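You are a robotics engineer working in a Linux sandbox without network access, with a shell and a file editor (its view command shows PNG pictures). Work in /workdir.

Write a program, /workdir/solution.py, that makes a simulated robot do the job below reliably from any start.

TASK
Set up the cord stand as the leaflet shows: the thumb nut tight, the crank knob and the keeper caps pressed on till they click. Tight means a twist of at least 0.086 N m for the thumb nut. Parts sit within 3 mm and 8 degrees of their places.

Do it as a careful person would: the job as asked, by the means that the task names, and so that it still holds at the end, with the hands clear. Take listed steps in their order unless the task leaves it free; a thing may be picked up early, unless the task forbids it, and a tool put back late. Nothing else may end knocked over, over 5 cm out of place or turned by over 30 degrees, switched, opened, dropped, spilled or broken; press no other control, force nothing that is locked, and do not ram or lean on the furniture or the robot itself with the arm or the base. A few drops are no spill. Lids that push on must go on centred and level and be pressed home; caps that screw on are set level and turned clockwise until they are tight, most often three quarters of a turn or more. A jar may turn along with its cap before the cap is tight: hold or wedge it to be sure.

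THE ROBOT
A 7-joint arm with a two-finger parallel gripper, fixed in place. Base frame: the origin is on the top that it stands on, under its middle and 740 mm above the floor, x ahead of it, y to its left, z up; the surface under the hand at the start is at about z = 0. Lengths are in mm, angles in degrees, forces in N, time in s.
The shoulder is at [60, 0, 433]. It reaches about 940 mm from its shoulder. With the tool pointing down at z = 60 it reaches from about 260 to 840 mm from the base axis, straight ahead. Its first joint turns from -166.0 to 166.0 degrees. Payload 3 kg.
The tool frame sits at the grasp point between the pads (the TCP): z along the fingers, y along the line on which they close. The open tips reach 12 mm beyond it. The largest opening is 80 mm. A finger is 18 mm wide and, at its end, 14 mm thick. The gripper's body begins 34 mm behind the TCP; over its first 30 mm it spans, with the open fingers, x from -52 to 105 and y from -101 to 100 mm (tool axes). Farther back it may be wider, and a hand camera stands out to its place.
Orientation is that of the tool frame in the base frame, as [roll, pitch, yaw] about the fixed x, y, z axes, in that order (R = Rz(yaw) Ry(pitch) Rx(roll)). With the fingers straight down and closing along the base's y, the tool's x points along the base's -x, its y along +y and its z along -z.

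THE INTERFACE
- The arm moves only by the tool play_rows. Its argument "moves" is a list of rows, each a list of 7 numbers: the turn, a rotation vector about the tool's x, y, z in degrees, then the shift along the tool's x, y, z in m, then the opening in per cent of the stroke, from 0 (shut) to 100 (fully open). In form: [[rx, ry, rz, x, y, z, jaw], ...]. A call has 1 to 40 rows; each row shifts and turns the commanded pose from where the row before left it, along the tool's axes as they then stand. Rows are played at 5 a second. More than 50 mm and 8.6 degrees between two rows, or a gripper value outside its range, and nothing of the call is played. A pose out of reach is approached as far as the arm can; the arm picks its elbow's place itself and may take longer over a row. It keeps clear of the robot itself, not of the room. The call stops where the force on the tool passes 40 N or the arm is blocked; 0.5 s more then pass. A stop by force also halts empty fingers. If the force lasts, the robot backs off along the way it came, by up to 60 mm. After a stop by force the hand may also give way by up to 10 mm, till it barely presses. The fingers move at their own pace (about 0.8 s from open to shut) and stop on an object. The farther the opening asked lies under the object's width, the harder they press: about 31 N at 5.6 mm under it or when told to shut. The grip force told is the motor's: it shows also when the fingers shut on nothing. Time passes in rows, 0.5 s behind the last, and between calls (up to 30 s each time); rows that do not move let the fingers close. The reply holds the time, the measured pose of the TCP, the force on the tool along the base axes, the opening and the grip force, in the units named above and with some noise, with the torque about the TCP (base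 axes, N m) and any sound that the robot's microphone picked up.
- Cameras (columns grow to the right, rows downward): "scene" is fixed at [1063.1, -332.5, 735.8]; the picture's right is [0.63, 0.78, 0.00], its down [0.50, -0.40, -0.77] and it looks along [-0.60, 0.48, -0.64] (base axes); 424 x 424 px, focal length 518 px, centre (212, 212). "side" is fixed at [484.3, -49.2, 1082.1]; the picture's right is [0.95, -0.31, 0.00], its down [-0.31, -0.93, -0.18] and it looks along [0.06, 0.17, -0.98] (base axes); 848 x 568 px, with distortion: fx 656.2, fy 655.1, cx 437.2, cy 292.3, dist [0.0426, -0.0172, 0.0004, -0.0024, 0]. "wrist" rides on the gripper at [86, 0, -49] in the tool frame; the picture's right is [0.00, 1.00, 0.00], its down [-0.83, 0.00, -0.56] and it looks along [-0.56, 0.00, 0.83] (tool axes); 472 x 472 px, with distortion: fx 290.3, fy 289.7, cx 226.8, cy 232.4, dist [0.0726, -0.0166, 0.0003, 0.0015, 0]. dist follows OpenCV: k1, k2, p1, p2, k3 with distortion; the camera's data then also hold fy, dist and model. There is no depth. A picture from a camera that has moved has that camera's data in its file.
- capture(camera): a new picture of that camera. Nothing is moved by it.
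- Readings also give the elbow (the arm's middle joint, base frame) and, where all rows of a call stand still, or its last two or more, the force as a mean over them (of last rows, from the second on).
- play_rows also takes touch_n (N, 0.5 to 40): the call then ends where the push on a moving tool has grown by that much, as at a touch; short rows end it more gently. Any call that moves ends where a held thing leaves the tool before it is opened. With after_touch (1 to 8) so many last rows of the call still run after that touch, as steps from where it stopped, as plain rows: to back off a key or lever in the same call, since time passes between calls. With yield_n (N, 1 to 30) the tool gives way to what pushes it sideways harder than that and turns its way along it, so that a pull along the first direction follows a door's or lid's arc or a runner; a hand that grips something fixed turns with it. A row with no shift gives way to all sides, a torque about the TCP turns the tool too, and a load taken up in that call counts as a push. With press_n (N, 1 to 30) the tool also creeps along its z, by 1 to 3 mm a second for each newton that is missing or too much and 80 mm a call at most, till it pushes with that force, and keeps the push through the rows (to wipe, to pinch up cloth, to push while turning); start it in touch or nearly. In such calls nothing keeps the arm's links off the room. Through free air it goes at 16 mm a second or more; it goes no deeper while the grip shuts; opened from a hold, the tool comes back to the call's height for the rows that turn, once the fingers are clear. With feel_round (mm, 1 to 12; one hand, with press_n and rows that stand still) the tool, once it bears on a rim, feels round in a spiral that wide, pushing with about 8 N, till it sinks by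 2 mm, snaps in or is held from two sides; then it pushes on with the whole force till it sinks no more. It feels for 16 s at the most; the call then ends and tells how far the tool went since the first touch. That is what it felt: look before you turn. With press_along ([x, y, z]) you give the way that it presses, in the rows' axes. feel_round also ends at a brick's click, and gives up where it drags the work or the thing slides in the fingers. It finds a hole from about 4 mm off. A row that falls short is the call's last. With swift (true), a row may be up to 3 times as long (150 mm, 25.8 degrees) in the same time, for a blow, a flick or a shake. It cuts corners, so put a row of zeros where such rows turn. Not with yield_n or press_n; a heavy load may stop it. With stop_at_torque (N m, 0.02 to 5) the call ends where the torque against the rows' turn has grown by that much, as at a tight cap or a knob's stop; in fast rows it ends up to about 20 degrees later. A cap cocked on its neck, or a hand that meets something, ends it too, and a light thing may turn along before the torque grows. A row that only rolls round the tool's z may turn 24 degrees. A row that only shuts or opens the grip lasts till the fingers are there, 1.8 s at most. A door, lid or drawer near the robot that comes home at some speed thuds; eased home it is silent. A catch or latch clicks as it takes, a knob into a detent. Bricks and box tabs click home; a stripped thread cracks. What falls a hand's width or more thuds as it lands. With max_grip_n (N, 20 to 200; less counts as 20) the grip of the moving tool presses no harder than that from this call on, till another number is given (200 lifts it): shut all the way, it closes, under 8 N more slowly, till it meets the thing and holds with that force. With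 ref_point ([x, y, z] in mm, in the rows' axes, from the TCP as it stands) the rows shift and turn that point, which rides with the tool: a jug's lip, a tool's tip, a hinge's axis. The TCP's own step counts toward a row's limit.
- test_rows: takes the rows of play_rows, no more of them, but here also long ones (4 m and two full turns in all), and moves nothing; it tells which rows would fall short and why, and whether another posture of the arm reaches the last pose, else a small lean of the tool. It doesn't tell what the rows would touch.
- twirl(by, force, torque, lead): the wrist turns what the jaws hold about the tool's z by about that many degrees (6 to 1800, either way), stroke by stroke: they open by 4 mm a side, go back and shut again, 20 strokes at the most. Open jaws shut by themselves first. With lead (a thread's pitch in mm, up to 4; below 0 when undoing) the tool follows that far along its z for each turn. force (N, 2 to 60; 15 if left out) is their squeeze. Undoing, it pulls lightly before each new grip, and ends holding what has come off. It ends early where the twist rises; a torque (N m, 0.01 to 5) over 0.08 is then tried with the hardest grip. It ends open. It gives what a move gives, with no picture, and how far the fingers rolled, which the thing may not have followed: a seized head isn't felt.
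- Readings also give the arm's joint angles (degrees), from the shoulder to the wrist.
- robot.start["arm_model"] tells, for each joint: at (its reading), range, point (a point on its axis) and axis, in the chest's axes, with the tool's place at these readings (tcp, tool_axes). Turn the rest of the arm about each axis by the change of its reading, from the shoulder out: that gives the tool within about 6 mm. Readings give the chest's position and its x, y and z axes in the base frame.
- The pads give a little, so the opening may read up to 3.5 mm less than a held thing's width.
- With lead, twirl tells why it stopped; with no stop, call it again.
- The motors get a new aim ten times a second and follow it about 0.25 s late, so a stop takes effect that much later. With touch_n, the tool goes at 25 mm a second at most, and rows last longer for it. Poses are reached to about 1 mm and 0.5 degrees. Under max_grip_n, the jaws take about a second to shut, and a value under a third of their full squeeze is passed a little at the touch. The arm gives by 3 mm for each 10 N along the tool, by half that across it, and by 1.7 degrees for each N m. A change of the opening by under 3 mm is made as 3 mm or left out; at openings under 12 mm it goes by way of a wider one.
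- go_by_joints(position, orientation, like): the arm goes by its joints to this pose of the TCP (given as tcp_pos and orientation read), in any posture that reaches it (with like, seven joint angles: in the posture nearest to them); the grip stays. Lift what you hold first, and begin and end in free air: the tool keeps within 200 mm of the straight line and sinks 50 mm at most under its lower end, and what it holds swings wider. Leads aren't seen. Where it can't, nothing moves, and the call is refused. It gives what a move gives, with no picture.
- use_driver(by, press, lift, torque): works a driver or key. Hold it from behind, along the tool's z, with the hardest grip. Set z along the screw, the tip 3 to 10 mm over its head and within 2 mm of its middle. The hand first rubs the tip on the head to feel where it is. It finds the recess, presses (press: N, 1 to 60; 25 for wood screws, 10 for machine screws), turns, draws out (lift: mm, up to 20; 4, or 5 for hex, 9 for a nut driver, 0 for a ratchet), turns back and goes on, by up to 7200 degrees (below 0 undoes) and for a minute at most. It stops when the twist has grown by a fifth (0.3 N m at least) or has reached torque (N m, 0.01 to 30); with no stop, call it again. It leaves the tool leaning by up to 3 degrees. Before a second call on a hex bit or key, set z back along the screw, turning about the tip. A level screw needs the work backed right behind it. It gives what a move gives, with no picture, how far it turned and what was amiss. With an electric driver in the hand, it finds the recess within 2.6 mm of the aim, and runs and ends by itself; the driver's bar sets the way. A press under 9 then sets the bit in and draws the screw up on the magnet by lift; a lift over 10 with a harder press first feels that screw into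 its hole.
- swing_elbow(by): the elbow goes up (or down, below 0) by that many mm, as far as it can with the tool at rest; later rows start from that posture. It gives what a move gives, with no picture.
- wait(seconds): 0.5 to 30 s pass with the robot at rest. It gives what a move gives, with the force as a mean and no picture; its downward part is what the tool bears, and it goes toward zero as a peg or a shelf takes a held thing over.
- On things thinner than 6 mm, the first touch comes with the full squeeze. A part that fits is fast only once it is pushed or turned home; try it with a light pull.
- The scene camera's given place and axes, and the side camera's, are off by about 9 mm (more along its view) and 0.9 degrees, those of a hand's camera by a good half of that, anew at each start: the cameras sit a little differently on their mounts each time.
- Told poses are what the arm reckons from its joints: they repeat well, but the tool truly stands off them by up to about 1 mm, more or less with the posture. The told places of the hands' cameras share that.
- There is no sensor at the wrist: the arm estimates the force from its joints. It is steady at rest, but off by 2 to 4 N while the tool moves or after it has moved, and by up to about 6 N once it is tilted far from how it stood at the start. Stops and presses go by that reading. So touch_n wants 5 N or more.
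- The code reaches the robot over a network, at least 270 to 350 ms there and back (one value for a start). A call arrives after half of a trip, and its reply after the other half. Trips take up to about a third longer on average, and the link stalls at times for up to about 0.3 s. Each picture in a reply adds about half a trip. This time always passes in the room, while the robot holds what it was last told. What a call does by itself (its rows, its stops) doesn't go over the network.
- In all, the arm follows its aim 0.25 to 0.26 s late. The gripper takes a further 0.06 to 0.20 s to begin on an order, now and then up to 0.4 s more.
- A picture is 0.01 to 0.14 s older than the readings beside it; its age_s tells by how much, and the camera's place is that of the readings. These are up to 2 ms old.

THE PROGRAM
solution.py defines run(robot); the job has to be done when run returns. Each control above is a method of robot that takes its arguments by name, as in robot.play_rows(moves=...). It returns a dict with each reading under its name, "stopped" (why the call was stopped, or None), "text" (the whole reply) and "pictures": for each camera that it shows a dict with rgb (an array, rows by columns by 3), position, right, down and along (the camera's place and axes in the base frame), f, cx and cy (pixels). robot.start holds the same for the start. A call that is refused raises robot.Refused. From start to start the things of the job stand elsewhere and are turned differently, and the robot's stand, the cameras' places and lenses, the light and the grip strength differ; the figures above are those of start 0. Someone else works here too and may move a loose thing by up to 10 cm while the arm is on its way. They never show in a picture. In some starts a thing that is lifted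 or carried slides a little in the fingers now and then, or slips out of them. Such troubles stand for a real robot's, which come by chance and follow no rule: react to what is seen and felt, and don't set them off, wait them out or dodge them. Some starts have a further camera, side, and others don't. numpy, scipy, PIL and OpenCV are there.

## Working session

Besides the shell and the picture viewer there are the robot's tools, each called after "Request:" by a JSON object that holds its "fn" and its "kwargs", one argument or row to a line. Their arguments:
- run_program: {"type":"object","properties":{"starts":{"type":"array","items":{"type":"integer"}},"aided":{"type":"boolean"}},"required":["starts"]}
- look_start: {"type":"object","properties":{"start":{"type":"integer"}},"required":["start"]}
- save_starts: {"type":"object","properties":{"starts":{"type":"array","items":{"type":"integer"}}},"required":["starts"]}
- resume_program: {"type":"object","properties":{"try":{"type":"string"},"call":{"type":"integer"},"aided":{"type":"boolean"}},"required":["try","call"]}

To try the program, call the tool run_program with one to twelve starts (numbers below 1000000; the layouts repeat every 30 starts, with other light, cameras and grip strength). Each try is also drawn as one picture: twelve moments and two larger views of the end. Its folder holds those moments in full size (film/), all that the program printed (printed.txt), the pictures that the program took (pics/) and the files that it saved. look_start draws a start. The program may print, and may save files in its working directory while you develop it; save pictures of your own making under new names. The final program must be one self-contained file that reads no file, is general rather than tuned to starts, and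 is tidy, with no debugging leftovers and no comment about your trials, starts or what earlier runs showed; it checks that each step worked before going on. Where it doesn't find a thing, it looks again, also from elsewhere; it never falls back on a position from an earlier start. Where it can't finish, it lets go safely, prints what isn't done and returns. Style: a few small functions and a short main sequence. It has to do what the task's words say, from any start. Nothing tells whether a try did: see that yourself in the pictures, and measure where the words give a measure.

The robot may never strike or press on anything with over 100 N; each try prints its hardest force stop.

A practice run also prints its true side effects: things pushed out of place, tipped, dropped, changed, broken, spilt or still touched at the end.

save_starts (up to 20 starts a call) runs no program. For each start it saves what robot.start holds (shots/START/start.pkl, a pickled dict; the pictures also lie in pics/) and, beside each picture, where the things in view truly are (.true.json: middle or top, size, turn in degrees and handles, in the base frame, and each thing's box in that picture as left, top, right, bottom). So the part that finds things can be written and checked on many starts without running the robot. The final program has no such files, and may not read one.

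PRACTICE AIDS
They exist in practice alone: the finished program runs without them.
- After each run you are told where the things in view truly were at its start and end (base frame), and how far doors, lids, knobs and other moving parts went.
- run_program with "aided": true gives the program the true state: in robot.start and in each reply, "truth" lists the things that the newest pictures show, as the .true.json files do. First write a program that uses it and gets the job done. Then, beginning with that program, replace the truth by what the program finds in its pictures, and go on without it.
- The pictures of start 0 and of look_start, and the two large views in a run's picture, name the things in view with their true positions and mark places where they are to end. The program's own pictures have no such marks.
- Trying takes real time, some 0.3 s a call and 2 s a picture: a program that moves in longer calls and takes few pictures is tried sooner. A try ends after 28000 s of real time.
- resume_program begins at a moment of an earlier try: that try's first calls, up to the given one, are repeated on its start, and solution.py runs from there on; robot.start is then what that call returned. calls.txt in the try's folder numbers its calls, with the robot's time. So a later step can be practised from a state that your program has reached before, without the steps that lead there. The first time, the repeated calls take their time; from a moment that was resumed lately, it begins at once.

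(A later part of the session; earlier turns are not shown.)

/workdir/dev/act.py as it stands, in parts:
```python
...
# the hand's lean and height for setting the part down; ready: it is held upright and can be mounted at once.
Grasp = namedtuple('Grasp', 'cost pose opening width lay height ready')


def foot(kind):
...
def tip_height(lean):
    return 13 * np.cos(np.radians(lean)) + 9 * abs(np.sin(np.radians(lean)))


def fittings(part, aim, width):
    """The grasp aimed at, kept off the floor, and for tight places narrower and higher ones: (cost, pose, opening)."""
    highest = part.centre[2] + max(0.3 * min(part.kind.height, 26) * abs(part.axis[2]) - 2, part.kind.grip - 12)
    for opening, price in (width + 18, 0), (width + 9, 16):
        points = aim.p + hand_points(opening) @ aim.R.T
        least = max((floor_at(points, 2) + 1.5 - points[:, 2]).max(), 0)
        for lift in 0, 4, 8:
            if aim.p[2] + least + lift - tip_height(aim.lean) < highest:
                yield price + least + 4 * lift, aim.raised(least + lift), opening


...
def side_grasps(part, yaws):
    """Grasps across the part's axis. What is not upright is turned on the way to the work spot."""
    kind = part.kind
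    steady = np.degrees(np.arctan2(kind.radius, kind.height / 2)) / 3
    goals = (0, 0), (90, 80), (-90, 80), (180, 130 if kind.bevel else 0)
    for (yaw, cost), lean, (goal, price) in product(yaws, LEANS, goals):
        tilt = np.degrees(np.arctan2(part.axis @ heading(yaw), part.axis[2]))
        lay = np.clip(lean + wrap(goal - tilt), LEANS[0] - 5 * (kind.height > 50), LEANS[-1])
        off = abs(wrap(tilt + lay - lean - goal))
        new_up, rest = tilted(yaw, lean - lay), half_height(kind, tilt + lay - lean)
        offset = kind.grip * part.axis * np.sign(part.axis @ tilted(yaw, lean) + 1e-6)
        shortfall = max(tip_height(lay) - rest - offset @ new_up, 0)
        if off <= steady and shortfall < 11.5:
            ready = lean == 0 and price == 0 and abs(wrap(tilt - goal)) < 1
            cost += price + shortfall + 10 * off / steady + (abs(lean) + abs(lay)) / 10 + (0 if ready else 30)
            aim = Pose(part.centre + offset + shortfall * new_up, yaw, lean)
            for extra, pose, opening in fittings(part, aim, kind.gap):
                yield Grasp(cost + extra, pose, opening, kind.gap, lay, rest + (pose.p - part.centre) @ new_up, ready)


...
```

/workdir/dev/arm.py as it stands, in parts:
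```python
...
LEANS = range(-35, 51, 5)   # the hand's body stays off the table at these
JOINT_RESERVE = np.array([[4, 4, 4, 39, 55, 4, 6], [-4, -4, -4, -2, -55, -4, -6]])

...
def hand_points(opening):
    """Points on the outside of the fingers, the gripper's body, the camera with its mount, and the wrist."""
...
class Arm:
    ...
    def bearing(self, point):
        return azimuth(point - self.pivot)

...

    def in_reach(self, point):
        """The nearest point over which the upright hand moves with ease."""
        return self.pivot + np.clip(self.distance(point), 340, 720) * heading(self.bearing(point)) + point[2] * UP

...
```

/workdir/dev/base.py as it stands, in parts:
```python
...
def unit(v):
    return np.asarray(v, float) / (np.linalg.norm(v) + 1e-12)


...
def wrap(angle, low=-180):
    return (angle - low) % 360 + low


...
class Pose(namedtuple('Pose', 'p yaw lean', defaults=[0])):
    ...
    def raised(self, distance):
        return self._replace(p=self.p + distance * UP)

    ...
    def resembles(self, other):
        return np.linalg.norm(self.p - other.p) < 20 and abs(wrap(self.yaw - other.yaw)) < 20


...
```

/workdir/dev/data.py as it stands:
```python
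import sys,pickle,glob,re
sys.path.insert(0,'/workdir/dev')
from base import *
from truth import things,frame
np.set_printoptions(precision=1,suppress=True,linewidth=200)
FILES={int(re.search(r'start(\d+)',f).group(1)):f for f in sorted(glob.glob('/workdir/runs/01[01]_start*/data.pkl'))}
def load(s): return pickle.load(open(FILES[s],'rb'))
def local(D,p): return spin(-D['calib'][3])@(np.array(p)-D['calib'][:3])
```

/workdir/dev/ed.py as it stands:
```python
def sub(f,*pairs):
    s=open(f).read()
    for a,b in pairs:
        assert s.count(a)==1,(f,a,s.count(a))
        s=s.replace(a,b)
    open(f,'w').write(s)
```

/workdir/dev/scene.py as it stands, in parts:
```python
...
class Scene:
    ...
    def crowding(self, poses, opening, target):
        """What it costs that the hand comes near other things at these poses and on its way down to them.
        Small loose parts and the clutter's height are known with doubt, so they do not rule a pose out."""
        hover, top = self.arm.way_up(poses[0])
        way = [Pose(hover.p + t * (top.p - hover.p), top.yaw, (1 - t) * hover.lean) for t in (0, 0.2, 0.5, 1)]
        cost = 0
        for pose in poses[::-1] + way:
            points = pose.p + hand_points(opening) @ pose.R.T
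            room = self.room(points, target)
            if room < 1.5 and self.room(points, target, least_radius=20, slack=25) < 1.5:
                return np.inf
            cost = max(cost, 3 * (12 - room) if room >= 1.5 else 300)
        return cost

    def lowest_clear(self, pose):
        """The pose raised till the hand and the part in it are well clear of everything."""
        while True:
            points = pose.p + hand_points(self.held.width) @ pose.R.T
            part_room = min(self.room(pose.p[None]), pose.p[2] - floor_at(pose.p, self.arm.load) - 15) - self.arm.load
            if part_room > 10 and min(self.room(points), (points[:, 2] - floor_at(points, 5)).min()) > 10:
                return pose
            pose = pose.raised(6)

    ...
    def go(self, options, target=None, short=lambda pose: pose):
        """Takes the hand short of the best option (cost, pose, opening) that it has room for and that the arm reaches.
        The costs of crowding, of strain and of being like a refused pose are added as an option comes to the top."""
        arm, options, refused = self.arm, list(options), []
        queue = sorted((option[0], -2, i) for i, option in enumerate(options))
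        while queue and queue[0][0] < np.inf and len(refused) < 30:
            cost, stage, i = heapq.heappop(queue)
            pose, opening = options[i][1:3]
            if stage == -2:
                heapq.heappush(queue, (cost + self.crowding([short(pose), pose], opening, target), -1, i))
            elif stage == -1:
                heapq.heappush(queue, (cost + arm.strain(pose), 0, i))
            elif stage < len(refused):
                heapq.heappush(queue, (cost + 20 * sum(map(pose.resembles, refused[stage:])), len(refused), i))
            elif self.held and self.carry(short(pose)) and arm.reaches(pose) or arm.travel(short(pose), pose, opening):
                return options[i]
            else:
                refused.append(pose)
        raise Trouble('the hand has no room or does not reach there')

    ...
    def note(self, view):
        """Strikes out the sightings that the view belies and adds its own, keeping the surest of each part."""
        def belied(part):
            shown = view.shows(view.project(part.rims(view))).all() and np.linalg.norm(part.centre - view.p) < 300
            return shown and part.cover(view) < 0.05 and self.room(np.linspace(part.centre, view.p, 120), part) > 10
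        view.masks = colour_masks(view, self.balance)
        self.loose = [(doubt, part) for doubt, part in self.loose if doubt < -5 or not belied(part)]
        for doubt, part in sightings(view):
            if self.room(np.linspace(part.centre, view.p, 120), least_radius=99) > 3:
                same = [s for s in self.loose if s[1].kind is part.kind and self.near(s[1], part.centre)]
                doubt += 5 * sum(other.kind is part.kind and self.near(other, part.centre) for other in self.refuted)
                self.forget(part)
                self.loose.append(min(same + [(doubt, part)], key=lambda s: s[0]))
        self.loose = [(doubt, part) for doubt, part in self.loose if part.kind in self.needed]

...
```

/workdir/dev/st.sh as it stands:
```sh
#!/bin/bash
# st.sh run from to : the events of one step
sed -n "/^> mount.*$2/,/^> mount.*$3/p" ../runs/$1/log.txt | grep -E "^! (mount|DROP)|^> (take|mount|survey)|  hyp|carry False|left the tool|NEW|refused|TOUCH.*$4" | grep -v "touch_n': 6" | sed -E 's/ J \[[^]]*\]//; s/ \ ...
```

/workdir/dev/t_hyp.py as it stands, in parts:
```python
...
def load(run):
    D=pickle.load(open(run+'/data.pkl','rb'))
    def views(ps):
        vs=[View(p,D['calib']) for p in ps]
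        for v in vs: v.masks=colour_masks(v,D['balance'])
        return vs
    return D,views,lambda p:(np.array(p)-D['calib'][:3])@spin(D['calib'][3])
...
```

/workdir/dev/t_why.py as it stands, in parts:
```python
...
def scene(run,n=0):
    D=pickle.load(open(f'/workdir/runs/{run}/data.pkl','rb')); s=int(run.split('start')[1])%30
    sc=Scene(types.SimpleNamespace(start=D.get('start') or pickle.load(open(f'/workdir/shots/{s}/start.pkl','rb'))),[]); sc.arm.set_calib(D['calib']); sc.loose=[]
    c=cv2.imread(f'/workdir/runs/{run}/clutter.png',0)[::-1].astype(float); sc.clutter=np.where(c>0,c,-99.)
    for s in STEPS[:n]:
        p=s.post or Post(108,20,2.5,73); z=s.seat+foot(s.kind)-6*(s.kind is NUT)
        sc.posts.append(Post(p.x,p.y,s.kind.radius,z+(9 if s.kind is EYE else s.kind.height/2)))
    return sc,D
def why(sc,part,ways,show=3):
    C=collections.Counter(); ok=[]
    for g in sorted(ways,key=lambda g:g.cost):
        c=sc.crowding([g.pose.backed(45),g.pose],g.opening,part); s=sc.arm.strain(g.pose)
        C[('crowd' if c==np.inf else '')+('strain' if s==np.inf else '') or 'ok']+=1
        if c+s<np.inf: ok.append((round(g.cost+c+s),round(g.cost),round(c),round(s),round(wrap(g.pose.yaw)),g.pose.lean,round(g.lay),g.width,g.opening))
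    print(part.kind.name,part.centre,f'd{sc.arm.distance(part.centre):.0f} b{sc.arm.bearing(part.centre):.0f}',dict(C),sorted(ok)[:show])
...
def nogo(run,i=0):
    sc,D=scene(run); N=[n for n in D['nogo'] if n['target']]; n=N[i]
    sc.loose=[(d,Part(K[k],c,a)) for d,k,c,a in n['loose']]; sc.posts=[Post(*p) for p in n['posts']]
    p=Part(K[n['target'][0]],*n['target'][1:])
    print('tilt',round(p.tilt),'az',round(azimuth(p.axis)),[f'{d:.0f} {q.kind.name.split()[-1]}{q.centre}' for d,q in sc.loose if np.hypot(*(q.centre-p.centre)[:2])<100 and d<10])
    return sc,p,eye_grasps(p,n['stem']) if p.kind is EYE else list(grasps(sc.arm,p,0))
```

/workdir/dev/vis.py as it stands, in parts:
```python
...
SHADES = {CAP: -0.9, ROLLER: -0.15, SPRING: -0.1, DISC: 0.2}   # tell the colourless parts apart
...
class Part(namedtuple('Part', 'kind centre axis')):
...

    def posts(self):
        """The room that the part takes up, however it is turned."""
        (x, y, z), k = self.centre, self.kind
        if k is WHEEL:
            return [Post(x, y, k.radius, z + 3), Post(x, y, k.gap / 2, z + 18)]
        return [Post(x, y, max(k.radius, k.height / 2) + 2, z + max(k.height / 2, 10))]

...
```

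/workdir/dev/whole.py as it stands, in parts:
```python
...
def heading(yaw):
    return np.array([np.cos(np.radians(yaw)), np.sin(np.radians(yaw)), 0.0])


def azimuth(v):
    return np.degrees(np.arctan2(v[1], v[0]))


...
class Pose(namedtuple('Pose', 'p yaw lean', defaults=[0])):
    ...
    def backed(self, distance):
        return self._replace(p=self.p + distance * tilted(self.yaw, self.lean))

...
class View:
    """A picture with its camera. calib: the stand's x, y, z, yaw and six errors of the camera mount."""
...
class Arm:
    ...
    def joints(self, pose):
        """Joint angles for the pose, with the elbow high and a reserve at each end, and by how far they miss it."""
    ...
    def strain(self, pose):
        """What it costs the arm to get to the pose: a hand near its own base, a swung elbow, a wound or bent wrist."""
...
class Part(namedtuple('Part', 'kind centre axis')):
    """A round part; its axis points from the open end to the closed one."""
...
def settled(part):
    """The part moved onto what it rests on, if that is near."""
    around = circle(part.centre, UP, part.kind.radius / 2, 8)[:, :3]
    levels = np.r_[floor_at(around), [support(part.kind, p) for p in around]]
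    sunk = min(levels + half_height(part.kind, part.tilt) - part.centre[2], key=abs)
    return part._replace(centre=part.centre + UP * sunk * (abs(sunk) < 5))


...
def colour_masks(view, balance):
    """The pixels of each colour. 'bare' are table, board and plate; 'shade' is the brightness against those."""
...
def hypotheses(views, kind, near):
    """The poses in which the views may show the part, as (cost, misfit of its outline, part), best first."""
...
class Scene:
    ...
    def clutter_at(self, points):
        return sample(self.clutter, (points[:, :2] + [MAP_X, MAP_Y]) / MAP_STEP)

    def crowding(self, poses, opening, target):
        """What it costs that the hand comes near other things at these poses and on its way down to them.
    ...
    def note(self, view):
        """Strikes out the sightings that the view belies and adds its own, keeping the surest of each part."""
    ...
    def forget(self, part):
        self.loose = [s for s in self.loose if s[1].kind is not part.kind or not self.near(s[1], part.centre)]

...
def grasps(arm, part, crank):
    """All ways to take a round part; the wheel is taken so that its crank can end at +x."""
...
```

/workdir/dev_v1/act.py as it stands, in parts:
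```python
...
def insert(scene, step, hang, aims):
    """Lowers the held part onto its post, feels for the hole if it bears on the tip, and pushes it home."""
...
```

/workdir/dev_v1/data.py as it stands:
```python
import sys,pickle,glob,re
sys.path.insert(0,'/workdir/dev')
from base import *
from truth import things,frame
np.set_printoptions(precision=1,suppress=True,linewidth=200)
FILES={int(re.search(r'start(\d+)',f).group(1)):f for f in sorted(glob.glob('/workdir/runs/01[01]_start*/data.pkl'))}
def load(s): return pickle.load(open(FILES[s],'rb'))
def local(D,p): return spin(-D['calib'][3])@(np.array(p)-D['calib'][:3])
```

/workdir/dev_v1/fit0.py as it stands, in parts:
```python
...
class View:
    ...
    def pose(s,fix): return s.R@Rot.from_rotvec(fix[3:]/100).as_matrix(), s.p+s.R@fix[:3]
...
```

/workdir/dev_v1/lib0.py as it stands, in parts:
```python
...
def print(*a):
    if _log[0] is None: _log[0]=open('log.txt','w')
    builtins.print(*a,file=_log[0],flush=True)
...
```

```bash
cd /workdir/dev; sed -n '/^> mount.*roller/,/^! mount/p' ../runs/042_start45/log.txt | head -60 | grep -vE "go_by_joints|^   #.*play_rows" | cut -c1-200 | head -40; echo; grep -A14 "^> take.*d80" ../runs/042_start45/log.txt | cut -c1-260 | head -24; echo ======; sed -n '/^> mount.*knob/,/^! mount/p' ../runs/042_start46/log.txt | head -150| grep -vE "^   #" | cut -c1-170 | sed -n 1,75p | grep -v "test:" | head -45
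```

```text
> mount  pinch roller 49 [call 359]
> inspect  pinch roller@[319.1 -20.2   7. ] t0 az0 [call 359]
  cover 0.91 pinch roller@[319.1 -20.2   7. ] t0 az0 truth d=[ 0.2 -2.2  0. ] tilt 0 yaw 168
  cover 0.07 keeper cap@[304.4 -34.2  17. ] t0 az0 truth d=[-483.9 -162.2   -9. ] tilt 0 yaw 162
  cover 0.98 keeper cap@[320.  -19.9   8. ] t0 az0 truth d=[-499.5 -176.4    0. ] tilt 0 yaw 162
  cover 0.43 keeper cap@[304.4 -34.2  17. ] t0 az0 truth d=[-483.9 -162.2   -9. ] tilt 0 yaw 162
  cover 0.98 keeper cap@[320.  -19.9   8. ] t0 az0 truth d=[-499.5 -176.4    0. ] tilt 0 yaw 162
  cover 0.86 pinch roller@[317.2 -20.2   7. ] t0 az0 truth d=[ 2.1 -2.2  0. ] tilt 0 yaw 168
  cover 0.11 keeper cap@[304.4 -34.2  17. ] t0 az0 truth d=[-483.9 -162.2   -9. ] tilt 0 yaw 162
  cover 0.99 keeper cap@[320.  -19.9   8. ] t0 az0 truth d=[-499.5 -176.4    0. ] tilt 0 yaw 162
  cover 0.92 pinch roller@[318.1 -21.1   7. ] t0 az0 truth d=[ 1.1 -1.3  0. ] tilt 0 yaw 168
  hyp c-9.6 m9.5 t0 | c2.4 m16.9 t18 | c2.7 m16.2 t90 pinch roller@[319.3 -22.    6.6] t0 az0 truth d=[-0.1 -0.4  0.4] tilt 0 yaw 168
      test: would fall short: row 3, 4, 5, 6 (row 3: the arm is stretched; short by 11.0 mm and 1.0 degrees; another posture of the arm reache
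  travel refused P([319.3 -22.   22.7] y-30 l5) d800 rel-42
      test: would fall short: row 3, 4, 5, 6 (row 3: the arm is stretched; short by 11.0 mm and 1.0 degrees; another posture of the arm reache
  travel refused P([319.3 -22.   22.7] y150 l-5) d800 rel138
      test: would fall short: row 3, 4, 5, 6 (row 3: the arm is stretched; short by 11.0 mm and 1.0 degrees; another posture of the arm reache
  travel refused P([319.3 -22.   22.7] y-30 l5) d800 rel-42
      test: would fall short: row 3, 4, 5, 6 (row 3: the arm is stretched; short by 11.0 mm and 1.0 degrees; another posture of the arm reache
  travel refused P([319.3 -22.   22.7] y150 l-5) d800 rel138
      test: would fall short: row 3, 4, 5 (row 3: the arm is stretched; short by 22.0 mm and 3.0 degrees; another posture of the arm reaches t
  travel refused P([319.3 -22.   22.8] y-30 l10) d800 rel-42
      test: would fall short: row 3, 4, 5 (row 3: the arm is stretched; short by 22.0 mm and 3.0 degrees; another posture of the arm reaches t
  travel refused P([319.3 -22.   22.8] y150 l-10) d800 rel138
      test: would fall short: row 3, 4, 5 (row 3: the arm is stretched; short by 22.0 mm and 3.0 degrees; another posture of the arm reaches t
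  travel refused P([319.3 -22.   22.8] y-30 l10) d800 rel-42
      test: would fall short: row 3, 4, 5 (row 3: the arm is stretched; short by 22.0 mm and 3.0 degrees; another posture of the arm reaches t
  travel refused P([319.3 -22.   22.8] y150 l-10) d800 rel138
! go TROUBLE the hand has no room or does not reach there
  nogo 508 options pinch roller@[319.3 -22.    7. ] t0 az0 near: ['3 keeper cap@[304.4 -34.2  17. ] t0 az0', '2 keeper cap@[320.  -19.9   8. ] t0 az0', '-10 pinch roller@[319.3 -22.    7. ] t0 az0']
! take TROUBLE the hand has no room or does not reach there
! mount TROUBLE the hand has no room or does not reach there
> mount  pinch roller 49 [call 395]
> inspect  pinch roller@[319.3 -22.    7. ] t0 az0 [call 395]
  cover 0.08 keeper cap@[304.4 -34.2  17. ] t0 az0 truth d=[-483.9 -162.2   -9. ] tilt 0 yaw 162

======
> mount  crank knob 61 [call 530]
  cover 0.00 keeper cap@[205.1 -23.1  17. ] t0 az0 truth d=[-302.8 -142.3   -9. ] tilt 0 yaw 36
  crank 5.5 truth d=[-1.1  0.1  6. ] tilt 0 yaw 5
> inspect  crank knob@[316.4 -81.6  13. ] t0 az0 [call 545]
  cover 0.00 keeper cap@[205.1 -23.1  17. ] t0 az0 truth d=[-302.8 -142.3   -9. ] tilt 0 yaw 36
  cover 0.79 crank knob@[316.4 -81.6  13. ] t0 az0 truth d=[ 0.9  2.2 -5. ] tilt 90 yaw 27
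  cover 0.00 keeper cap@[205.1 -23.1  17. ] t0 az0 truth d=[-302.8 -142.3   -9. ] tilt 0 yaw 36
  cover 0.94 crank knob@[318.3 -79.1  13. ] t0 az0 truth d=[-1.  -0.2 -5. ] tilt 90 yaw 27
  cover 0.74 crank knob@[317.1 -80.1  13. ] t0 az0 truth d=[ 0.3  0.7 -5. ] tilt 90 yaw 27
  hyp c-11.4 m5.7 t90 | c-7.6 m6.9 t90 | c-1.3 m14.0 t39 crank knob@[317.6 -80.6   8.6] t90 az-61 truth d=[-0.3  1.3 -0.6] tilt 90 yaw 27
  travel refused P([317.6 -80.6  20.9] y-166 l40) d213 rel81
  travel refused P([317.6 -80.6  20.2] y14 l-30) d213 rel-99
  travel refused P([317.6 -80.6  21.1] y-166 l45) d213 rel81
  travel refused P([322.5 -79.4  17.6] y14 l-30) d212 rel-98
  travel refused P([322.5 -79.4  16.3] y-166 l45) d212 rel82
  travel refused P([322.5 -79.4  16.4] y-166 l30) d212 rel82
  travel refused P([317.6 -80.6  20.2] y14 l-30) d213 rel-99
  travel refused P([322.5 -79.4  16.5] y-166 l40) d212 rel82
  travel refused P([317.6 -80.6  19.7] y14 l-25) d213 rel-99
  travel refused P([317.6 -80.6  20.2] y-166 l30) d213 rel81
  travel refused P([322.5 -79.4  17.6] y14 l-30) d212 rel-98
  travel refused P([317.6 -80.6  20.6] y-166 l35) d213 rel81
  travel refused P([322.5 -79.4  21.6] y14 l-30) d212 rel-98
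  travel refused P([322.5 -79.4  16.5] y-166 l35) d212 rel82
  travel refused P([322.5 -79.4  21.6] y14 l-30) d212 rel-98
  travel refused P([317.6 -80.6  16.5] y-166 l40) d213 rel81
  travel refused P([317.6 -80.6  16.9] y-166 l45) d213 rel81
  travel refused P([322.5 -79.4  20.2] y14 l-25) d212 rel-98
  travel refused P([317.6 -80.6  19.7] y-166 l25) d213 rel81
  travel refused P([322.5 -79.4  19.9] y14 l-20) d212 rel-98
  travel refused P([322.5 -79.4  20.5] y-166 l40) d212 rel82
  travel refused P([322.5 -79.4  20.2] y14 l-25) d212 rel-98
  travel refused P([322.5 -79.4  20.3] y-166 l45) d212 rel82
  travel refused P([322.5 -79.4  19.9] y14 l-20) d212 rel-98
  travel refused P([322.5 -79.4  16.3] y-166 l45) d212 rel82
  travel refused P([322.5 -79.4  16.4] y-166 l30) d212 rel82
  travel refused P([322.5 -79.4  16.5] y-166 l40) d212 rel82
  travel refused P([317.6 -80.6  20.2] y-166 l30) d213 rel81
  travel refused P([322.5 -79.4  20.4] y-166 l30) d212 rel82
  travel refused P([312.8 -81.8  21.1] y-166 l45) d214 rel79
! go TROUBLE the hand has no room or does not reach there
  nogo 107 options crank knob@[317.6 -80.6   8. ] t90 az-61 near: ['-10 crank knob@[317.6 -80.6   8. ] t90 az-61']
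! take TROUBLE the hand has no room or does not reach there
! mount TROUBLE the hand has no room or does not reach there
> mount  crank knob 61 [call 640]
```

```bash
cd /workdir/dev; cat > /tmp/t.py <<'EOF'
import sys; sys.path.insert(0,'/workdir/dev')
from t_why import *
sc,D=scene('042_start52',10)
print(D['calib'][:4])
for y in range(260,110,-12): print(y,' '.join(f'{max(sc.clutter_at(np.array([[x,y,0.]]))[0],0):3.0f}' for x in range(-260,-60,12)))
for az in range(0,180,30):
    p=Part(SPOOL,np.array([-168,173,25.5]),heading(az)); why(sc,p,grasps(sc.arm,p,0),2)
EOF
python3 /tmp/t.py; ls ../runs/041_start52/pics | tail -4
```

```text
Still running in the background as job /tmp/bash_jobs.1000/35a4d344de6f (pid 9818).
```

```bash
ps aux --sort=-%cpu | head -5 | cut -c1-200; cat /tmp/bash_jobs.1000/35a4d344de6f/stdout /tmp/bash_jobs.1000/35a4d344de6f/stderr
```

```text
USER       PID %CPU %MEM    VSZ   RSS TTY      STAT START   TIME COMMAND
root         1  0.8  0.3  66972 14232 ?        S<Ll 02:22   4:34 /process_api --firecracker-init --addr 0.0.0.0:2024 --max-ws-buffer-size 32768 --block-local-connections --log-vsock-port 5002 --contro
root       678  0.7  0.0      0     0 ?        I    02:22   4:18 [kdamond.0]
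```

```bash
kill -- -$(cat /tmp/bash_jobs.1000/35a4d344de6f/pid); cd /workdir/dev; timeout 40 python3 -u -X faulthandler -c "
import faulthandler; faulthandler.dump_traceback_later(25,exit=True)
exec(open('/tmp/t.py').read())" 2>&1 | cut -c1-220 | tail -40
```

```text
[550.5 148.2   0.  224.9]
260   0   0   0   0   0  60  60  60  60  60  60  60  60  74  91 102 102
248   0   0   0   0   0  60  60  60  60  60  60  60  60  60  74  85  85
236   0   0   0   0   0   0   0   0  60   0  60  60  60  60  60  68  68
224   0   0   0   0   0   0   0   0   0   0   0   0   0  60  60  60  60
212   0   0   0   0   0   0   0   0   0   0   0   0   0  60  60  60  60
200   0   0   0   0   0   0   0   0   0   0   0   0   0   0  60  60  60
188   0   0   0   0   0   0   0   0   0   0   0   0   0   0   0   0   0
176   0   0   0   0   0   0   0   0   0   0   0   0   0   0   0   0   0
164   0   0   0   0   0   0   0   0   0   0   0   0   0   0   0   0   0
152   0   0   0   0   0   0   0   0   0   0   0   0   0   0   0   0   0
140   0   0   0   0   0   0   0   0   0   0   0   0   0   0   0   0   0
128   0   0   0   0   0   0   0   0   0   0   0   0   0   0   0   0   0
116   0   0   0   0   0   0   0   0   0   0   0   0   0   0   0   0   0
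Timeout (0:00:25)!
Thread 0x00007fa762f46780 (most recent call first):
  File "/workdir/dev/arm.py", line 63 in tool_at
  File "/workdir/dev/arm.py", line 75 in misses
  File "/workdir/dev/arm.py", line 80 in joints
  File "/workdir/dev/arm.py", line 114 in strain
  File "/workdir/dev/t_why.py", line 17 in why
  File "<string>", line 7 in <module>
  File "<string>", line 3 in <module>
```

```bash
cd /workdir/runs/041_start52; ls pics | wc -l; ls pics | tail -12; tail -22 calls.txt | tr '\n' ';'; python3 -c "
import json;d=json.load(open('pics/'+sorted(__import__('os').listdir('pics'))[-2]));print(d.keys())"; cat /workdir/dev/t_note.py | head -30
```

```text
248
853_wrist.json
853_wrist.png
869_wrist.json
869_wrist.png
874_wrist.json
874_wrist.png
879_wrist.json
879_wrist.png
884_wrist.json
884_wrist.png
889_wrist.json
889_wrist.png
803 1592.6 s capture;804 1594.2 s play_rows;805 1598.1 s go_by_joints;806 1598.5 s test_rows;807 1599.7 s play_rows;808 1600.0 s capture;809 1601.7 s play_rows;810 1607.1 s go_by_joints;811 1607.5 s test_rows;812 1609.3 s play_rows;813 1609.6 s capture;814 1612.5 s play_rows;815 1616.5 s go_by_joints;816 1616.8 s test_rows;817 1619.4 s play_rows;818 1619.7 s capture;819 1622.0 s play_rows;820 1625.9 s go_by_joints;821 1626.3 s test_rows;822 1628.1 s play_rows;823 1628.4 s capture;824 1633.5 s play_rows;dict_keys(['position', 'right', 'down', 'along', 'f', 'cx', 'cy', 'fy', 'dist', 'model', 'age_s'])
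# survey pictures of the stored layouts: does pruning lose true parts?
from data import *
import types,pickle,act
from act import *
for s in sorted(FILES):
    D=load(s); V=[View(p,D['calib']) for p in D['cal']+D['survey']]
    sc=Scene(types.SimpleNamespace(start=pickle.load(open(f'/workdir/shots/{s}/start.pkl','rb')))); sc.balance=reference_colour(V)
    for v in V: v.masks=colour_masks(v,sc.balance)
    sc.map_clutter(V)
    for v in V: sc.note(v)
    T=[(t['name'].split()[-1],local(D,t['centre'])) for t in D['truth'] if t['name'].split()[-1] in('spool','knob','cap','wheel','roller','spring','nut','eye','disc')]
    used=set(); miss=[]
    for k,p in T:
        m=[i for i,(d,x) in enumerate(sc.loose) if np.linalg.norm((x.centre-p)[:2])<(30 if k=='spool' else 14) and x.kind.name.endswith(k)]
        used|=set(m)
        if not m: miss.append(k)
    print(s,'miss',miss,'FP',[f'{x.kind.name.split()[-1]}({x.centre[0]:.0f},{x.centre[1]:.0f}){d:.0f}' for i,(d,x) in enumerate(sc.loose) if i not in used])
```

```bash
cd /workdir/dev; cat > t_replay.py <<'EOF'
"""replays the last pictures of an unaided run, with the calibration of a dev run of the same start"""
import json,os
from t_why import *
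from PIL import Image
def views(run,D,n):
    d=f'/workdir/runs/{run}/pics/'; out=[]
    for f in sorted((x for x in os.listdir(d) if x.endswith('wrist.png')),key=lambda x:int(x.split('_')[0]))[-n:]:
        p=json.load(open(d+f[:-3]+'json')); p['rgb']=np.array(Image.open(d+f).convert('RGB')); v=View(p,D['calib']); v.masks=colour_masks(v,D['balance']); out.append(v)
    return out
if __name__=='__main__':
    sc,D=scene('042_start52',10); sc.balance=D['balance']; sc.needed=[SPOOL,CAP]
    V=views('041_start52',D,3)
    for v in V: sc.note(v)
    print([f'{d:.0f} {q.kind.name.split()[-1]}{q.centre}' for d,q in sc.loose])
    H=hypotheses(V,SPOOL,np.array([-168,173,25.]))
    for c,m,p in H: print(round(c,1),round(m,1),p.centre,round(p.tilt),round(azimuth(p.axis)))
    p=settled(H[0][2]); sc.forget(p)
    W=list(grasps(sc.arm,p,0)); print(len(W),[f'{d:.0f} {q.kind.name.split()[-1]}{q.centre}' for d,q in sc.loose])
    print(sum(sc.crowding([g.pose.backed(45),g.pose],g.opening,p)<np.inf for g in W[::10]))
    sc.loose=[]
    print(sum(sc.crowding([g.pose.backed(45),g.pose],g.opening,p)<np.inf for g in W[::10]))
EOF
timeout 200 python3 t_replay.py
```

```text
['4 cap[-191.2  123.2    8. ]', '5 cap[-239.2  123.     8. ]', '5 spool[-204.1  188.    27.5]']
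-12.4 9.3 [-168.6  172.8   25.5] 90 -13
6.1 15.0 [-169.4  173.7   30. ] 107 -17
50.8 29.8 [-157.   141.6    1.9] 90 119
200.7 29.7 [-158.9  111.3 -114.7] 0 0
5268 ['4 cap[-191.2  123.2    8. ]', '5 cap[-239.2  123.     8. ]', '5 spool[-204.1  188.    27.5]']
105
374
```

```bash
cd /workdir/dev; grep -B9 -m1 "did not get down" ../runs/042_start45/log.txt | cut -c1-330
```

```text
   #664 go_by_joints 0  t=1451 [665.8, -389.6, 170.3] F [-0.4, -2.6, -0.8] gap 79.9 0.0 J [-34, 49, 1, 83, -1, 48, -182] 
   #665 play_rows 1  t=1452 [665.8, -389.7, 170.2] F [-0.4, -2.5, -0.8] gap 42.0 0.0 J [-34, 49, 1, 83, -1, 48, -182] 
   #667 play_rows 8  t=1455 [707.6, -416.6, 59.3] F [-1.2, -1.5, -0.2] gap 42.0 0.1 J [-36, 69, 3, 84, -4, -13, -181] 
> take G(c149 P([318.4 -22.5  24.9] y-165 l40) w24/42 lay-35 h19 False) d799 rel183 [call 667]
  cover 0.08 keeper cap@[304.4 -34.2  17. ] t0 az0 truth d=[-483.9 -162.2   -9. ] tilt 0 yaw 162
  cover 0.48 keeper cap@[320.  -19.9   8. ] t0 az0 truth d=[-499.5 -176.4    0. ] tilt 0 yaw 162
  cover 0.97 pinch roller@[319.1 -22.3   7. ] t0 az0 truth d=[ 0.1 -0.1  0. ] tilt 0 yaw 168
   #669 play_rows 7 {'touch_n': 12} t=1458 [724.5, -426.9, 36.0] F [-0.2, -1.9, -0.7] gap 42.0 0.1 J [-36, 76, 3, 74, -5, -10, -181] 
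   #670 play_rows 11 {'touch_n': 12} t=1461 [735.3, -433.0, 29.3] F [-2.1, -4.1, 0.1] gap 42.0 0.0 J [-36, 80, 3, 68, -5, -8, -181] ['the forearm leant on something, up to 27 N']
! take TROUBLE the fingers did not get down to the part
```

```bash
cd /workdir/dev; python3 -c "
import pickle,numpy as np
s=pickle.load(open('/workdir/shots/0/start.pkl','rb')); m=s['arm_model']
for p,a in zip(m['point'],m['axis']): print(np.round(np.array(p)-m['tcp']),np.round(a,2))
print(m['range'])"; grep -l "leant" ../runs/*/log.txt; grep -h "leant" ../runs/0[2-4]*/log.txt | sed -E 's/.*J (\[[^]]*\])/\1/' | cut -c1-150 | head -20
```

```text
[-302. -323.   75.] [0. 0. 1.]
[-302. -323.   75.] [-0.71  0.71  0.  ]
[-350. -371.  384.] [-0.15 -0.15  0.98]
[-295. -312.  401.] [-0.73  0.68 -0.01]
[-61. -64. 207.] [ 0.51  0.54 -0.67]
[-61. -64. 207.] [-0.73  0.69 -0.  ]
[  0.   0. 100.] [ 0. -0. -1.]
[[-164.0, 164.0], [-99.0, 99.0], [-164.0, 164.0], [6.0, 174.0], [-164.0, 164.0], [-33.0, 179.0], [-209.0, 119.0]]
../runs/042_start45/log.txt
[-36, 80, 3, 68, -5, -8, -181] ['the forearm leant on something, up to 27 N']
[-36, 65, 4, 82, 0, -7, -185] ['the forearm leant on something, up to 19 N']
```

```bash
cd /workdir/dev && cat > /tmp/e.py <<'EOF'
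import sys; sys.path.insert(0,'/workdir/dev')
from ed import sub
sub('base.py',("""        return np.linalg.norm(self.p - other.p) < 20 and abs(wrap(self.yaw - other.yaw)) < 20
""","""        turn = max(abs(wrap(self.yaw - other.yaw)), abs(self.lean - other.lean))
        return turn < 20 and np.linalg.norm(self.p - other.p) < 20
"""))
sub('vis.py',('''    def posts(self):
''','''    def explains(self, other):
        """Whether the other sighting is of this part's colour and too near to be a part of its own."""
        along = (other.centre - self.centre) @ self.axis
        across = np.linalg.norm(other.centre - self.centre - along * self.axis)
        distance = np.hypot(max(abs(along) - self.kind.height / 2, 0), max(across - self.kind.radius, 0))
        return distance < 0.9 * other.kind.radius and (other.kind is self.kind or {self.kind, other.kind} < set(SHADES))

    def posts(self):
'''))
sub('arm.py',('''    def in_reach(self, point):
''','''    def outline(self, pose, opening):
        """Points on the hand and under the wrist's joint, which stands out toward the arm's base."""
        R, inward = pose.R, -heading(self.bearing(pose.p))
        joint = 88 * unit(inward - (inward @ R[:, 2]) * R[:, 2]) - 207 * R[:, 2]
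        return pose.p + np.vstack([hand_points(opening) @ R.T, joint + UNDER_WRIST])

    def in_reach(self, point):
'''),('''JOINT_RESERVE =''','''UNDER_WRIST = np.array([[x, y, -65] for x in range(-75, 76, 25) for y in range(-75, 76, 25)])
JOINT_RESERVE ='''))
sub('scene.py',("""            points = pose.p + hand_points(opening) @ pose.R.T
            room =""","""            points = self.arm.outline(pose, opening)
            room ="""),("""            points = pose.p + hand_points(self.held.width) @ pose.R.T
""","""            points = self.arm.outline(pose, self.held.width)
"""),("cost + 20 * sum(map(pose.resembles","cost + 60 * sum(map(pose.resembles"),
("""                self.forget(part)
                self.loose.append((-10, part))
""","""                self.loose = [s for s in self.loose if not part.explains(s[1])] + [(-10, part)]
"""))
sub('act.py',('''    """The grasp aimed at, kept off the floor, and for tight places narrower and higher ones: (cost, pose, opening)."""
''','''    """The grasp aimed at, kept off the floor, and for tight places narrower and higher ones: (cost, pose, opening).
    One with the very tips of the fingers is a last resort."""
'''),('''            if aim.p[2] + least + lift - tip_height(aim.lean) < highest:
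                yield price + least + 4 * lift, aim.raised(least + lift), opening
''','''            excess = aim.p[2] + least + lift - tip_height(aim.lean) - highest
            if excess < 0 or excess < 5 and not lift:
                yield price + least + 4 * lift + LAST_RESORT * (excess > 0), aim.raised(least + lift), opening
'''),('''                yield Grasp(cost + extra, pose, opening, kind.gap, lay, rest + (pose.p - part.centre) @ new_up, ready)
''','''                height = rest + (pose.p - part.centre) @ new_up
                yield Grasp(cost + extra, pose, opening, kind.gap, lay, height, ready and extra < LAST_RESORT)
'''),("""lay height ready')
""","""lay height ready')
LAST_RESORT = 150
"""))
EOF
python3 /tmp/e.py && python3 mk.py dev && cat > /tmp/t.py <<'EOF'
import sys; sys.path.insert(0,'/workdir/dev')
from t_why import *
sc,p,W=nogo('042_start46'); print(len(W))
W=sorted(W,key=lambda g:g.cost)
b=sc.arm.bearing(p.centre)
import collections
C=collections.defaultdict(list)
for g in W: C[round(wrap(g.pose.yaw-b,-135)),g.width].append((round(g.cost),g.pose.lean))
for k in sorted(C): print(k,len(C[k]),C[k][:6])
EOF
timeout 100 python3 /tmp/t.py
```

```text
undefined: set() lines 1272 longest 126
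eye [(0, 0, 0, 44, 8), (51, 50, -40, 40, 18), (44, 50, -32, 45, 8)]
tilt 90 az -61 ['-10 knob[317.6 -80.6   8. ]']
1717
(-99, 26) 114 [(152, 20), (152, -20), (152, -10), (153, -25), (153, -30), (154, -15)]
(-84, 26) 104 [(284, 0), (286, 5), (286, -5), (288, -10), (288, 10), (289, -15)]
(-69, 26) 108 [(299, 0), (301, -5), (301, 5), (303, -10), (303, 10), (304, -15)]
(-24, 16) 44 [(271, -35), (275, -30), (287, -35), (291, -30), (334, 0), (336, 5)]
(-9, 16) 152 [(241, -35), (245, -30), (257, -35), (261, -30), (299, 0), (301, -5)]
(6, 16) 152 [(211, -35), (215, -30), (227, -35), (231, -30), (274, 0), (276, 5)]
(21, 16) 152 [(241, -35), (245, -30), (257, -35), (261, -30), (299, 0), (301, -5)]
(36, 16) 44 [(271, -35), (275, -30), (283, -35), (288, -30), (334, 0), (336, -5)]
(81, 26) 125 [(152, -20), (152, 20), (152, 10), (153, 25), (153, 30), (154, 15)]
(96, 26) 108 [(162, 40), (163, 45), (284, 0), (286, -5), (286, 5), (288, -10)]
(111, 26) 108 [(299, 0), (301, -5), (301, 5), (303, -10), (303, 10), (304, -15)]
(156, 16) 40 [(270, 50), (275, 45), (286, 50), (291, 45), (334, 0), (336, -5)]
(171, 16) 142 [(240, 50), (245, 45), (256, 50), (261, 45), (299, 0), (301, -5)]
(186, 16) 142 [(210, 50), (215, 45), (226, 50), (231, 45), (274, 0), (276, -5)]
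(201, 16) 142 [(240, 50), (245, 45), (256, 50), (261, 45), (299, 0), (301, -5)]
(216, 16) 40 [(270, 50), (275, 45), (286, 50), (291, 45), (334, 0), (336, 5)]
```

Request:
{"fn": "run_program", "kwargs": {
  "starts": [45,46],
  "aided": true
}}

```text
start 45: the program ran to its end; ended at 1757 s after 920 calls; force stops 0; side effects: none; picture: runs/043_start45/film.png
truly, at the start (base frame, mm): cord spool middle [369.0, 17.0, 37.0], turned -46.0 degrees; guide eye middle [329.0, -18.0, 33.0], turned 45.0 degrees; tension disc middle [635.0, -331.0, 19.0], turned -45.0 degrees; cord spool middle [439.0, -15.0, 37.0], turned -45.0 degrees; guide eye middle [378.0, -67.0, 33.0], turned 45.0 degrees; tension disc middle [674.0, -370.0, 19.0], turned -45.0 degrees; tension spring middle [581.0, -517.0, 8.0], turned 105.0 degrees; measuring wheel middle [716.0, -292.0, 21.0], turned -45.0 degrees; pinch roller middle [733.0, -432.0, 7.0], turned 123.0 degrees; thumb nut middle [491.0, -397.0, 7.0], turned 141.0 degrees; crank knob middle [574.0, -457.0, 8.0], turned 56.0 degrees; keeper cap middle [216.0, -19.0, 8.0], turned -95.0 degrees; keeper cap middle [276.0, -21.0, 17.0], turned -3.0 degrees; keeper cap middle [257.0, -203.0, 8.0], turned 117.0 degrees
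truly, at the end (base frame, mm): cord spool middle [427.0, -149.0, 51.0], turned -137.0 degrees; guide eye middle [474.0, -184.0, 47.0], turned -45.0 degrees; tension disc middle [525.0, -193.0, 52.0], turned -30.0 degrees; cord spool middle [481.0, -96.0, 51.0], turned -45.0 degrees; guide eye middle [517.0, -142.0, 47.0], turned -45.0 degrees; tension disc middle [525.0, -193.0, 58.0], turned 15.0 degrees; tension spring middle [525.0, -193.0, 69.0], turned 121.0 degrees; measuring wheel middle [594.0, -233.0, 61.0], turned -45.0 degrees; pinch roller middle [556.0, -272.0, 56.0], turned 126.0 degrees; thumb nut middle [525.0, -193.0, 83.0], turned 167.0 degrees; crank knob middle [614.0, -253.0, 74.0], turned -169.0 degrees; keeper cap middle [427.0, -149.0, 88.0], turned -150.0 degrees; keeper cap middle [481.0, -95.0, 88.0], turned 49.0 degrees; keeper cap middle [594.0, -234.0, 81.0], turned 147.0 degrees; cord stand base middle [524.0, -191.0, 51.0], turned -45.0 degrees; cord stand parts board middle [523.0, -191.0, 10.0], turned -45.0 degrees
pinch roller: the part is no longer there
The cord stand is set up.

start 46: the program ran to its end; ended at 1727 s after 888 calls; force stops 0; side effects: none; picture: runs/043_start46/film.png
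truly, at the start (base frame, mm): cord spool middle [310.0, -710.0, 37.0], turned 168.0 degrees; guide eye middle [343.0, -654.0, 33.0], turned -135.0 degrees; tension disc middle [37.0, -341.0, 19.0], turned 135.0 degrees; cord spool middle [245.0, -646.0, 37.0], turned 173.0 degrees; guide eye middle [294.0, -605.0, 33.0], turned -135.0 degrees; tension disc middle [-2.0, -302.0, 19.0], turned 135.0 degrees; tension spring middle [68.0, -269.0, 17.0], turned 128.0 degrees; measuring wheel middle [-71.0, -406.0, 21.0], turned 53.0 degrees; pinch roller middle [-83.0, -172.0, 7.0], turned 117.0 degrees; thumb nut middle [191.0, -264.0, 7.0], turned -69.0 degrees; crank knob middle [-20.0, -199.0, 8.0], turned 162.0 degrees; keeper cap middle [445.0, -506.0, 8.0], turned 134.0 degrees; keeper cap middle [510.0, -567.0, 8.0], turned 29.0 degrees; keeper cap middle [334.0, -432.0, 8.0], turned 171.0 degrees; cord stand base middle [149.0, -481.0, 51.0], turned 135.0 degrees; cord stand parts board middle [149.0, -481.0, 10.0], turned 135.0 degrees
truly, at the end (base frame, mm): cord spool middle [192.0, -577.0, 51.0], turned 167.0 degrees; guide eye middle [156.0, -530.0, 47.0], turned 135.0 degrees; tension disc middle [148.0, -479.0, 52.0], turned 150.0 degrees; cord spool middle [245.0, -523.0, 51.0], turned -157.0 degrees; guide eye middle [198.0, -488.0, 47.0], turned -45.0 degrees; tension disc middle [148.0, -479.0, 58.0], turned 135.0 degrees; tension spring middle [148.0, -480.0, 69.0], turned -156.0 degrees; measuring wheel middle [78.0, -438.0, 61.0], turned 137.0 degrees; pinch roller middle [116.0, -400.0, 56.0], turned -106.0 degrees; thumb nut middle [147.0, -479.0, 83.0], turned -81.0 degrees; crank knob middle [58.0, -419.0, 74.0], turned 148.0 degrees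; keeper cap middle [245.0, -523.0, 88.0], turned 104.0 degrees; keeper cap middle [78.0, -438.0, 81.0], turned -1.0 degrees; keeper cap middle [191.0, -577.0, 88.0], turned 141.0 degrees; cord stand base middle [149.0, -481.0, 51.0], turned 135.0 degrees; cord stand parts board middle [149.0, -481.0, 10.0], turned 135.0 degrees
pinch roller: the part is no longer there
The cord stand is set up.
```

```bash
cd /workdir/dev; ./st.sh 043_start46 knob spool | cut -c1-110 | awk '/refused/{printf "%s %s %s; ", $(NF-2),$(NF-1),$NF; next}{print}' | head -30; ./st.sh 043_start45 roller wheel | head -20
```

```text
> mount crank knob 61 #524
 hyp c-10.9 m5.1 t90 @[317.7 -80.6 8.4] t90 az-62 e[-0.4 1.2 -0.4] tilt 90 yaw 27
l45) d213 rel80; l-30) d213 rel-100; l25) d212 rel81; l45) d212 rel81; l-30) d212 rel-99; l25) d213 rel80; > take G(c283 P([314.4 -74.4 25.4] y118 l30) w16/34 lay30 h25 False) d220 rel5 #574
 NEW knob [ 0.7 -222.5 8. ] 90 #590
 hyp c-13.0 m3.0 t90 @[ 1.8 -222.8 7.9] t90 az63 e[-1.1 0.4 0.1] tilt 90 yaw 153
> take G(c56 P([ 5. -216.6 16.3] y63 l45) w16/34 lay-35 h23 False) d401 rel-108 #605
 #613 play_rows 14 {'touch_n': 10} t=1244 [310.3, -318.0, 23.1] F [-0.9, 0.3, -1.3] gap 14.8 24.5 ['stopped in
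 NEW knob [ 0. -233.1 13. ] 0 #621
 hyp c-22.7 m3.6 t0 @[ 0.9 -232.8 12.8] t0 az0 e[-0.8 -0.3 0.2] tilt 0 yaw 87
> take G(c0 P([ 0.9 -232.8 20. ] y-75 l0) w16/34 lay0 h20 True) d403 rel111 #636
> mount cord spool 23 #661
> mount pinch roller 49 #356
 hyp c-10.0 m9.2 t0 @[319.1 -22.3 6.4] t0 az0 e[ 0. -0.3 0.6] tilt 0 yaw 168
 travel refused P([319.1 -22.3 22.7] y-30 l5) d800 rel-42
 travel refused P([319.1 -22.3 22.7] y150 l-5) d800 rel138
 travel refused P([319.1 -22.3 22.7] y-30 l5) d800 rel-42
 travel refused P([319.1 -22.3 22.7] y150 l-5) d800 rel138
> take G(c195 P([319.1 -22.3 24.9] y45 l-20) w24/42 lay-20 h25 False) d800 rel33 #386
 #394 play_rows 14 {'touch_n': 10} t=814 [445.2, -396.4, 24.9] F [-0.9, -0.5, 0.3] gap 22.8 31.1 ['stopped in row 14: TOUCH']
 NEW roller [ 90.4 -201.1 7. ] 0 #402
 hyp c-14.1 m3.1 t0 @[ 90.8 -201. 6.4] t0 az0 e[-0.3 -0.1 0.6] tilt 0 yaw -168
> take G(c0 P([ 90.8 -201. 13.5] y30 l0) w24/42 lay0 h14 True) d553 rel31 #417
 NEW roller [ 38.8 -180.5 7. ] 0 #418
! mount TROUBLE the part is no longer there
> mount pinch roller 49 #419
 hyp 
 hyp c-14.8 m2.5 t0 @[ 38.8 -180.2 6.5] t0 az0 e[ 0.1 -0.3 0.5] tilt 0 yaw -174
> take G(c0 P([ 38.8 -180.2 13.5] y45 l0) w24/42 lay0 h14 True) d501 rel44 #455
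> mount measuring wheel 49 #479
```

```bash
cd /workdir/dev; cat > /tmp/t.py <<'EOF'
import sys; sys.path.insert(0,'/workdir/dev')
from t_why import *
sc,p,W=nogo('042_start45'); print(len(W))
sc.loose=[s for s in sc.loose if not p.explains(s[1])]
print([f'{d:.0f} {q.kind.name.split()[-1]}{q.centre}' for d,q in sc.loose if np.hypot(*(q.centre-p.centre)[:2])<150 and d<10])
b=sc.arm.bearing(p.centre)
for g in sorted(W,key=lambda g:g.cost)[:140]:
    if abs(wrap(2*g.pose.yaw))<1 and g.opening==42 and g.pose.p[2]<19: print(round(g.cost),round(g.pose.yaw),g.pose.lean,g.pose.p,round(sc.crowding([g.pose.backed(45),g.pose],g.opening,p)),sc.arm.strain(g.pose).__round__(1),np.round(sc.arm.joints(g.pose)[0]))
EOF
timeout 100 python3 /tmp/t.py | head -40
```

```text
tilt 0 az 0 ['3 cap[304.4 -34.2  17. ]', '2 cap[320.  -19.9   8. ]', '-10 roller[319.3 -22.    7. ]']
1396
['1 spool[304.8  91.   36.5]', '0 wheel[207.4  71.8  15. ]']Traceback (most recent call last):
  File "/tmp/t.py", line 8, in <module>
    if abs(wrap(2*g.pose.yaw))<1 and g.opening==42 and g.pose.p[2]<19: print(round(g.cost),round(g.pose.yaw),g.pose.lean,g.pose.p,round(sc.crowding([g.pose.backed(45),g.pose],g.opening,p)),sc.arm.strain(g.pose).__round__(1),np.round(sc.arm.joints(g.pose)[0]))
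                                                                                                                                  ~~~~~^^^^^^^^^^^^^^^^^^^^^^^^^^^^^^^^^^^^^^^^^^^^^^^^^^^^^
OverflowError: cannot convert float infinity to integer
```

```bash
cd /workdir/dev; sed -i 's/round(sc.crowding(\[g.pose.backed(45),g.pose\],g.opening,p))/np.round(sc.crowding([g.pose.backed(45),g.pose],g.opening,p))/; s/sc.arm.strain(g.pose).__round__(1)/np.round(sc.arm.strain(g.pose))/' /tmp/t.py; timeout 100 python3 /tmp/t.py | head -24; grep "^loose" ../runs/042_start45/log.txt | tr ',' '\n' | grep -i spool
```

```text
tilt 0 az 0 ['3 cap[304.4 -34.2  17. ]', '2 cap[320.  -19.9   8. ]', '-10 roller[319.3 -22.    7. ]']
1396
['1 spool[304.8  91.   36.5]', '0 wheel[207.4  71.8  15. ]']
0 0 0 [319.3 -22.   13.5] inf 58.0 [-32.  83.  -2.  45.   1.  46.  15.]
0 180 0 [319.3 -22.   13.5] inf 67.0 [ -33.   84.   -0.   45.    0.   45. -171.]
16 0 0 [319.3 -22.   17.5] inf 56.0 [-32.  83.  -1.  45.   0.  47.  15.]
16 180 0 [319.3 -22.   17.5] inf 64.0 [ -33.   83.    1.   45.   -1.   46. -171.]
32 0 -5 [319.3 -22.   14.2] inf 34.0 [-32.  84.  -2.  45.  -0.  43.  15.]
32 0 5 [319.3 -22.   14.2] inf 83.0 [-32.  82.  -1.  45.   0.  49.  16.]
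32 180 -5 [319.3 -22.   14.2] inf 93.0 [ -33.   83.    1.   45.    0.   48. -173.]
32 180 5 [319.3 -22.   14.2] inf 40.0 [ -32.   84.   -1.   45.    0.   43. -169.]
33 0 -10 [319.3 -22.   14.9] inf 10.0 [-31.  84.  -3.  45.   0.  40.  14.]
33 0 10 [319.3 -22.   14.9] inf inf [-32.  82.  -2.  45.   3.  52.  16.]
33 180 -10 [319.3 -22.   14.9] inf inf [ -34.   83.    2.   45.   -0.   50. -174.]
33 180 10 [319.3 -22.   14.9] inf 13.0 [ -31.   84.   -2.   45.    0.   40. -167.]
35 0 -15 [319.3 -22.   15.4] inf 0.0 [-31.  82.  -3.  50.  -1.  33.  15.]
35 0 15 [319.3 -22.   15.4] inf inf [-34.  81.   1.  45.  -0.  55.  18.]
35 180 -15 [319.3 -22.   15.4] inf inf [ -35.   83.    3.   45.   -2.   53. -174.]
35 180 15 [319.3 -22.   15.4] inf 1.0 [ -32.   82.   -2.   50.   -4.   33. -164.]
36 0 -20 [319.3 -22.   15.9] inf 0.0 [-32.  80.  -2.  57.  -7.  24.  20.]
36 180 20 [319.3 -22.   15.9] inf 1.0 [ -32.   80.   -2.   57.   -7.   24. -160.]
38 0 -25 [319.3 -22.   16.2] inf 0.0 [-29.  79.  -6.  61.  -4.  15.  20.]
38 180 25 [319.3 -22.   16.2] inf 0.0 [ -32.   79.   -1.   61.  -14.   16. -154.]
39 0 30 [319.3 -22.   16.4] inf inf [-36.  79.   4.  45.   0.  62.  21.]
 '9.5 cord spool@[303.7 197.5  27.5] t0 az0'
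 '0.9 cord spool@[-185.3   63.9   36.5] t0 az0'
 '1.3 cord spool@[-255.3   37.2   36.5] t0 az0'
```

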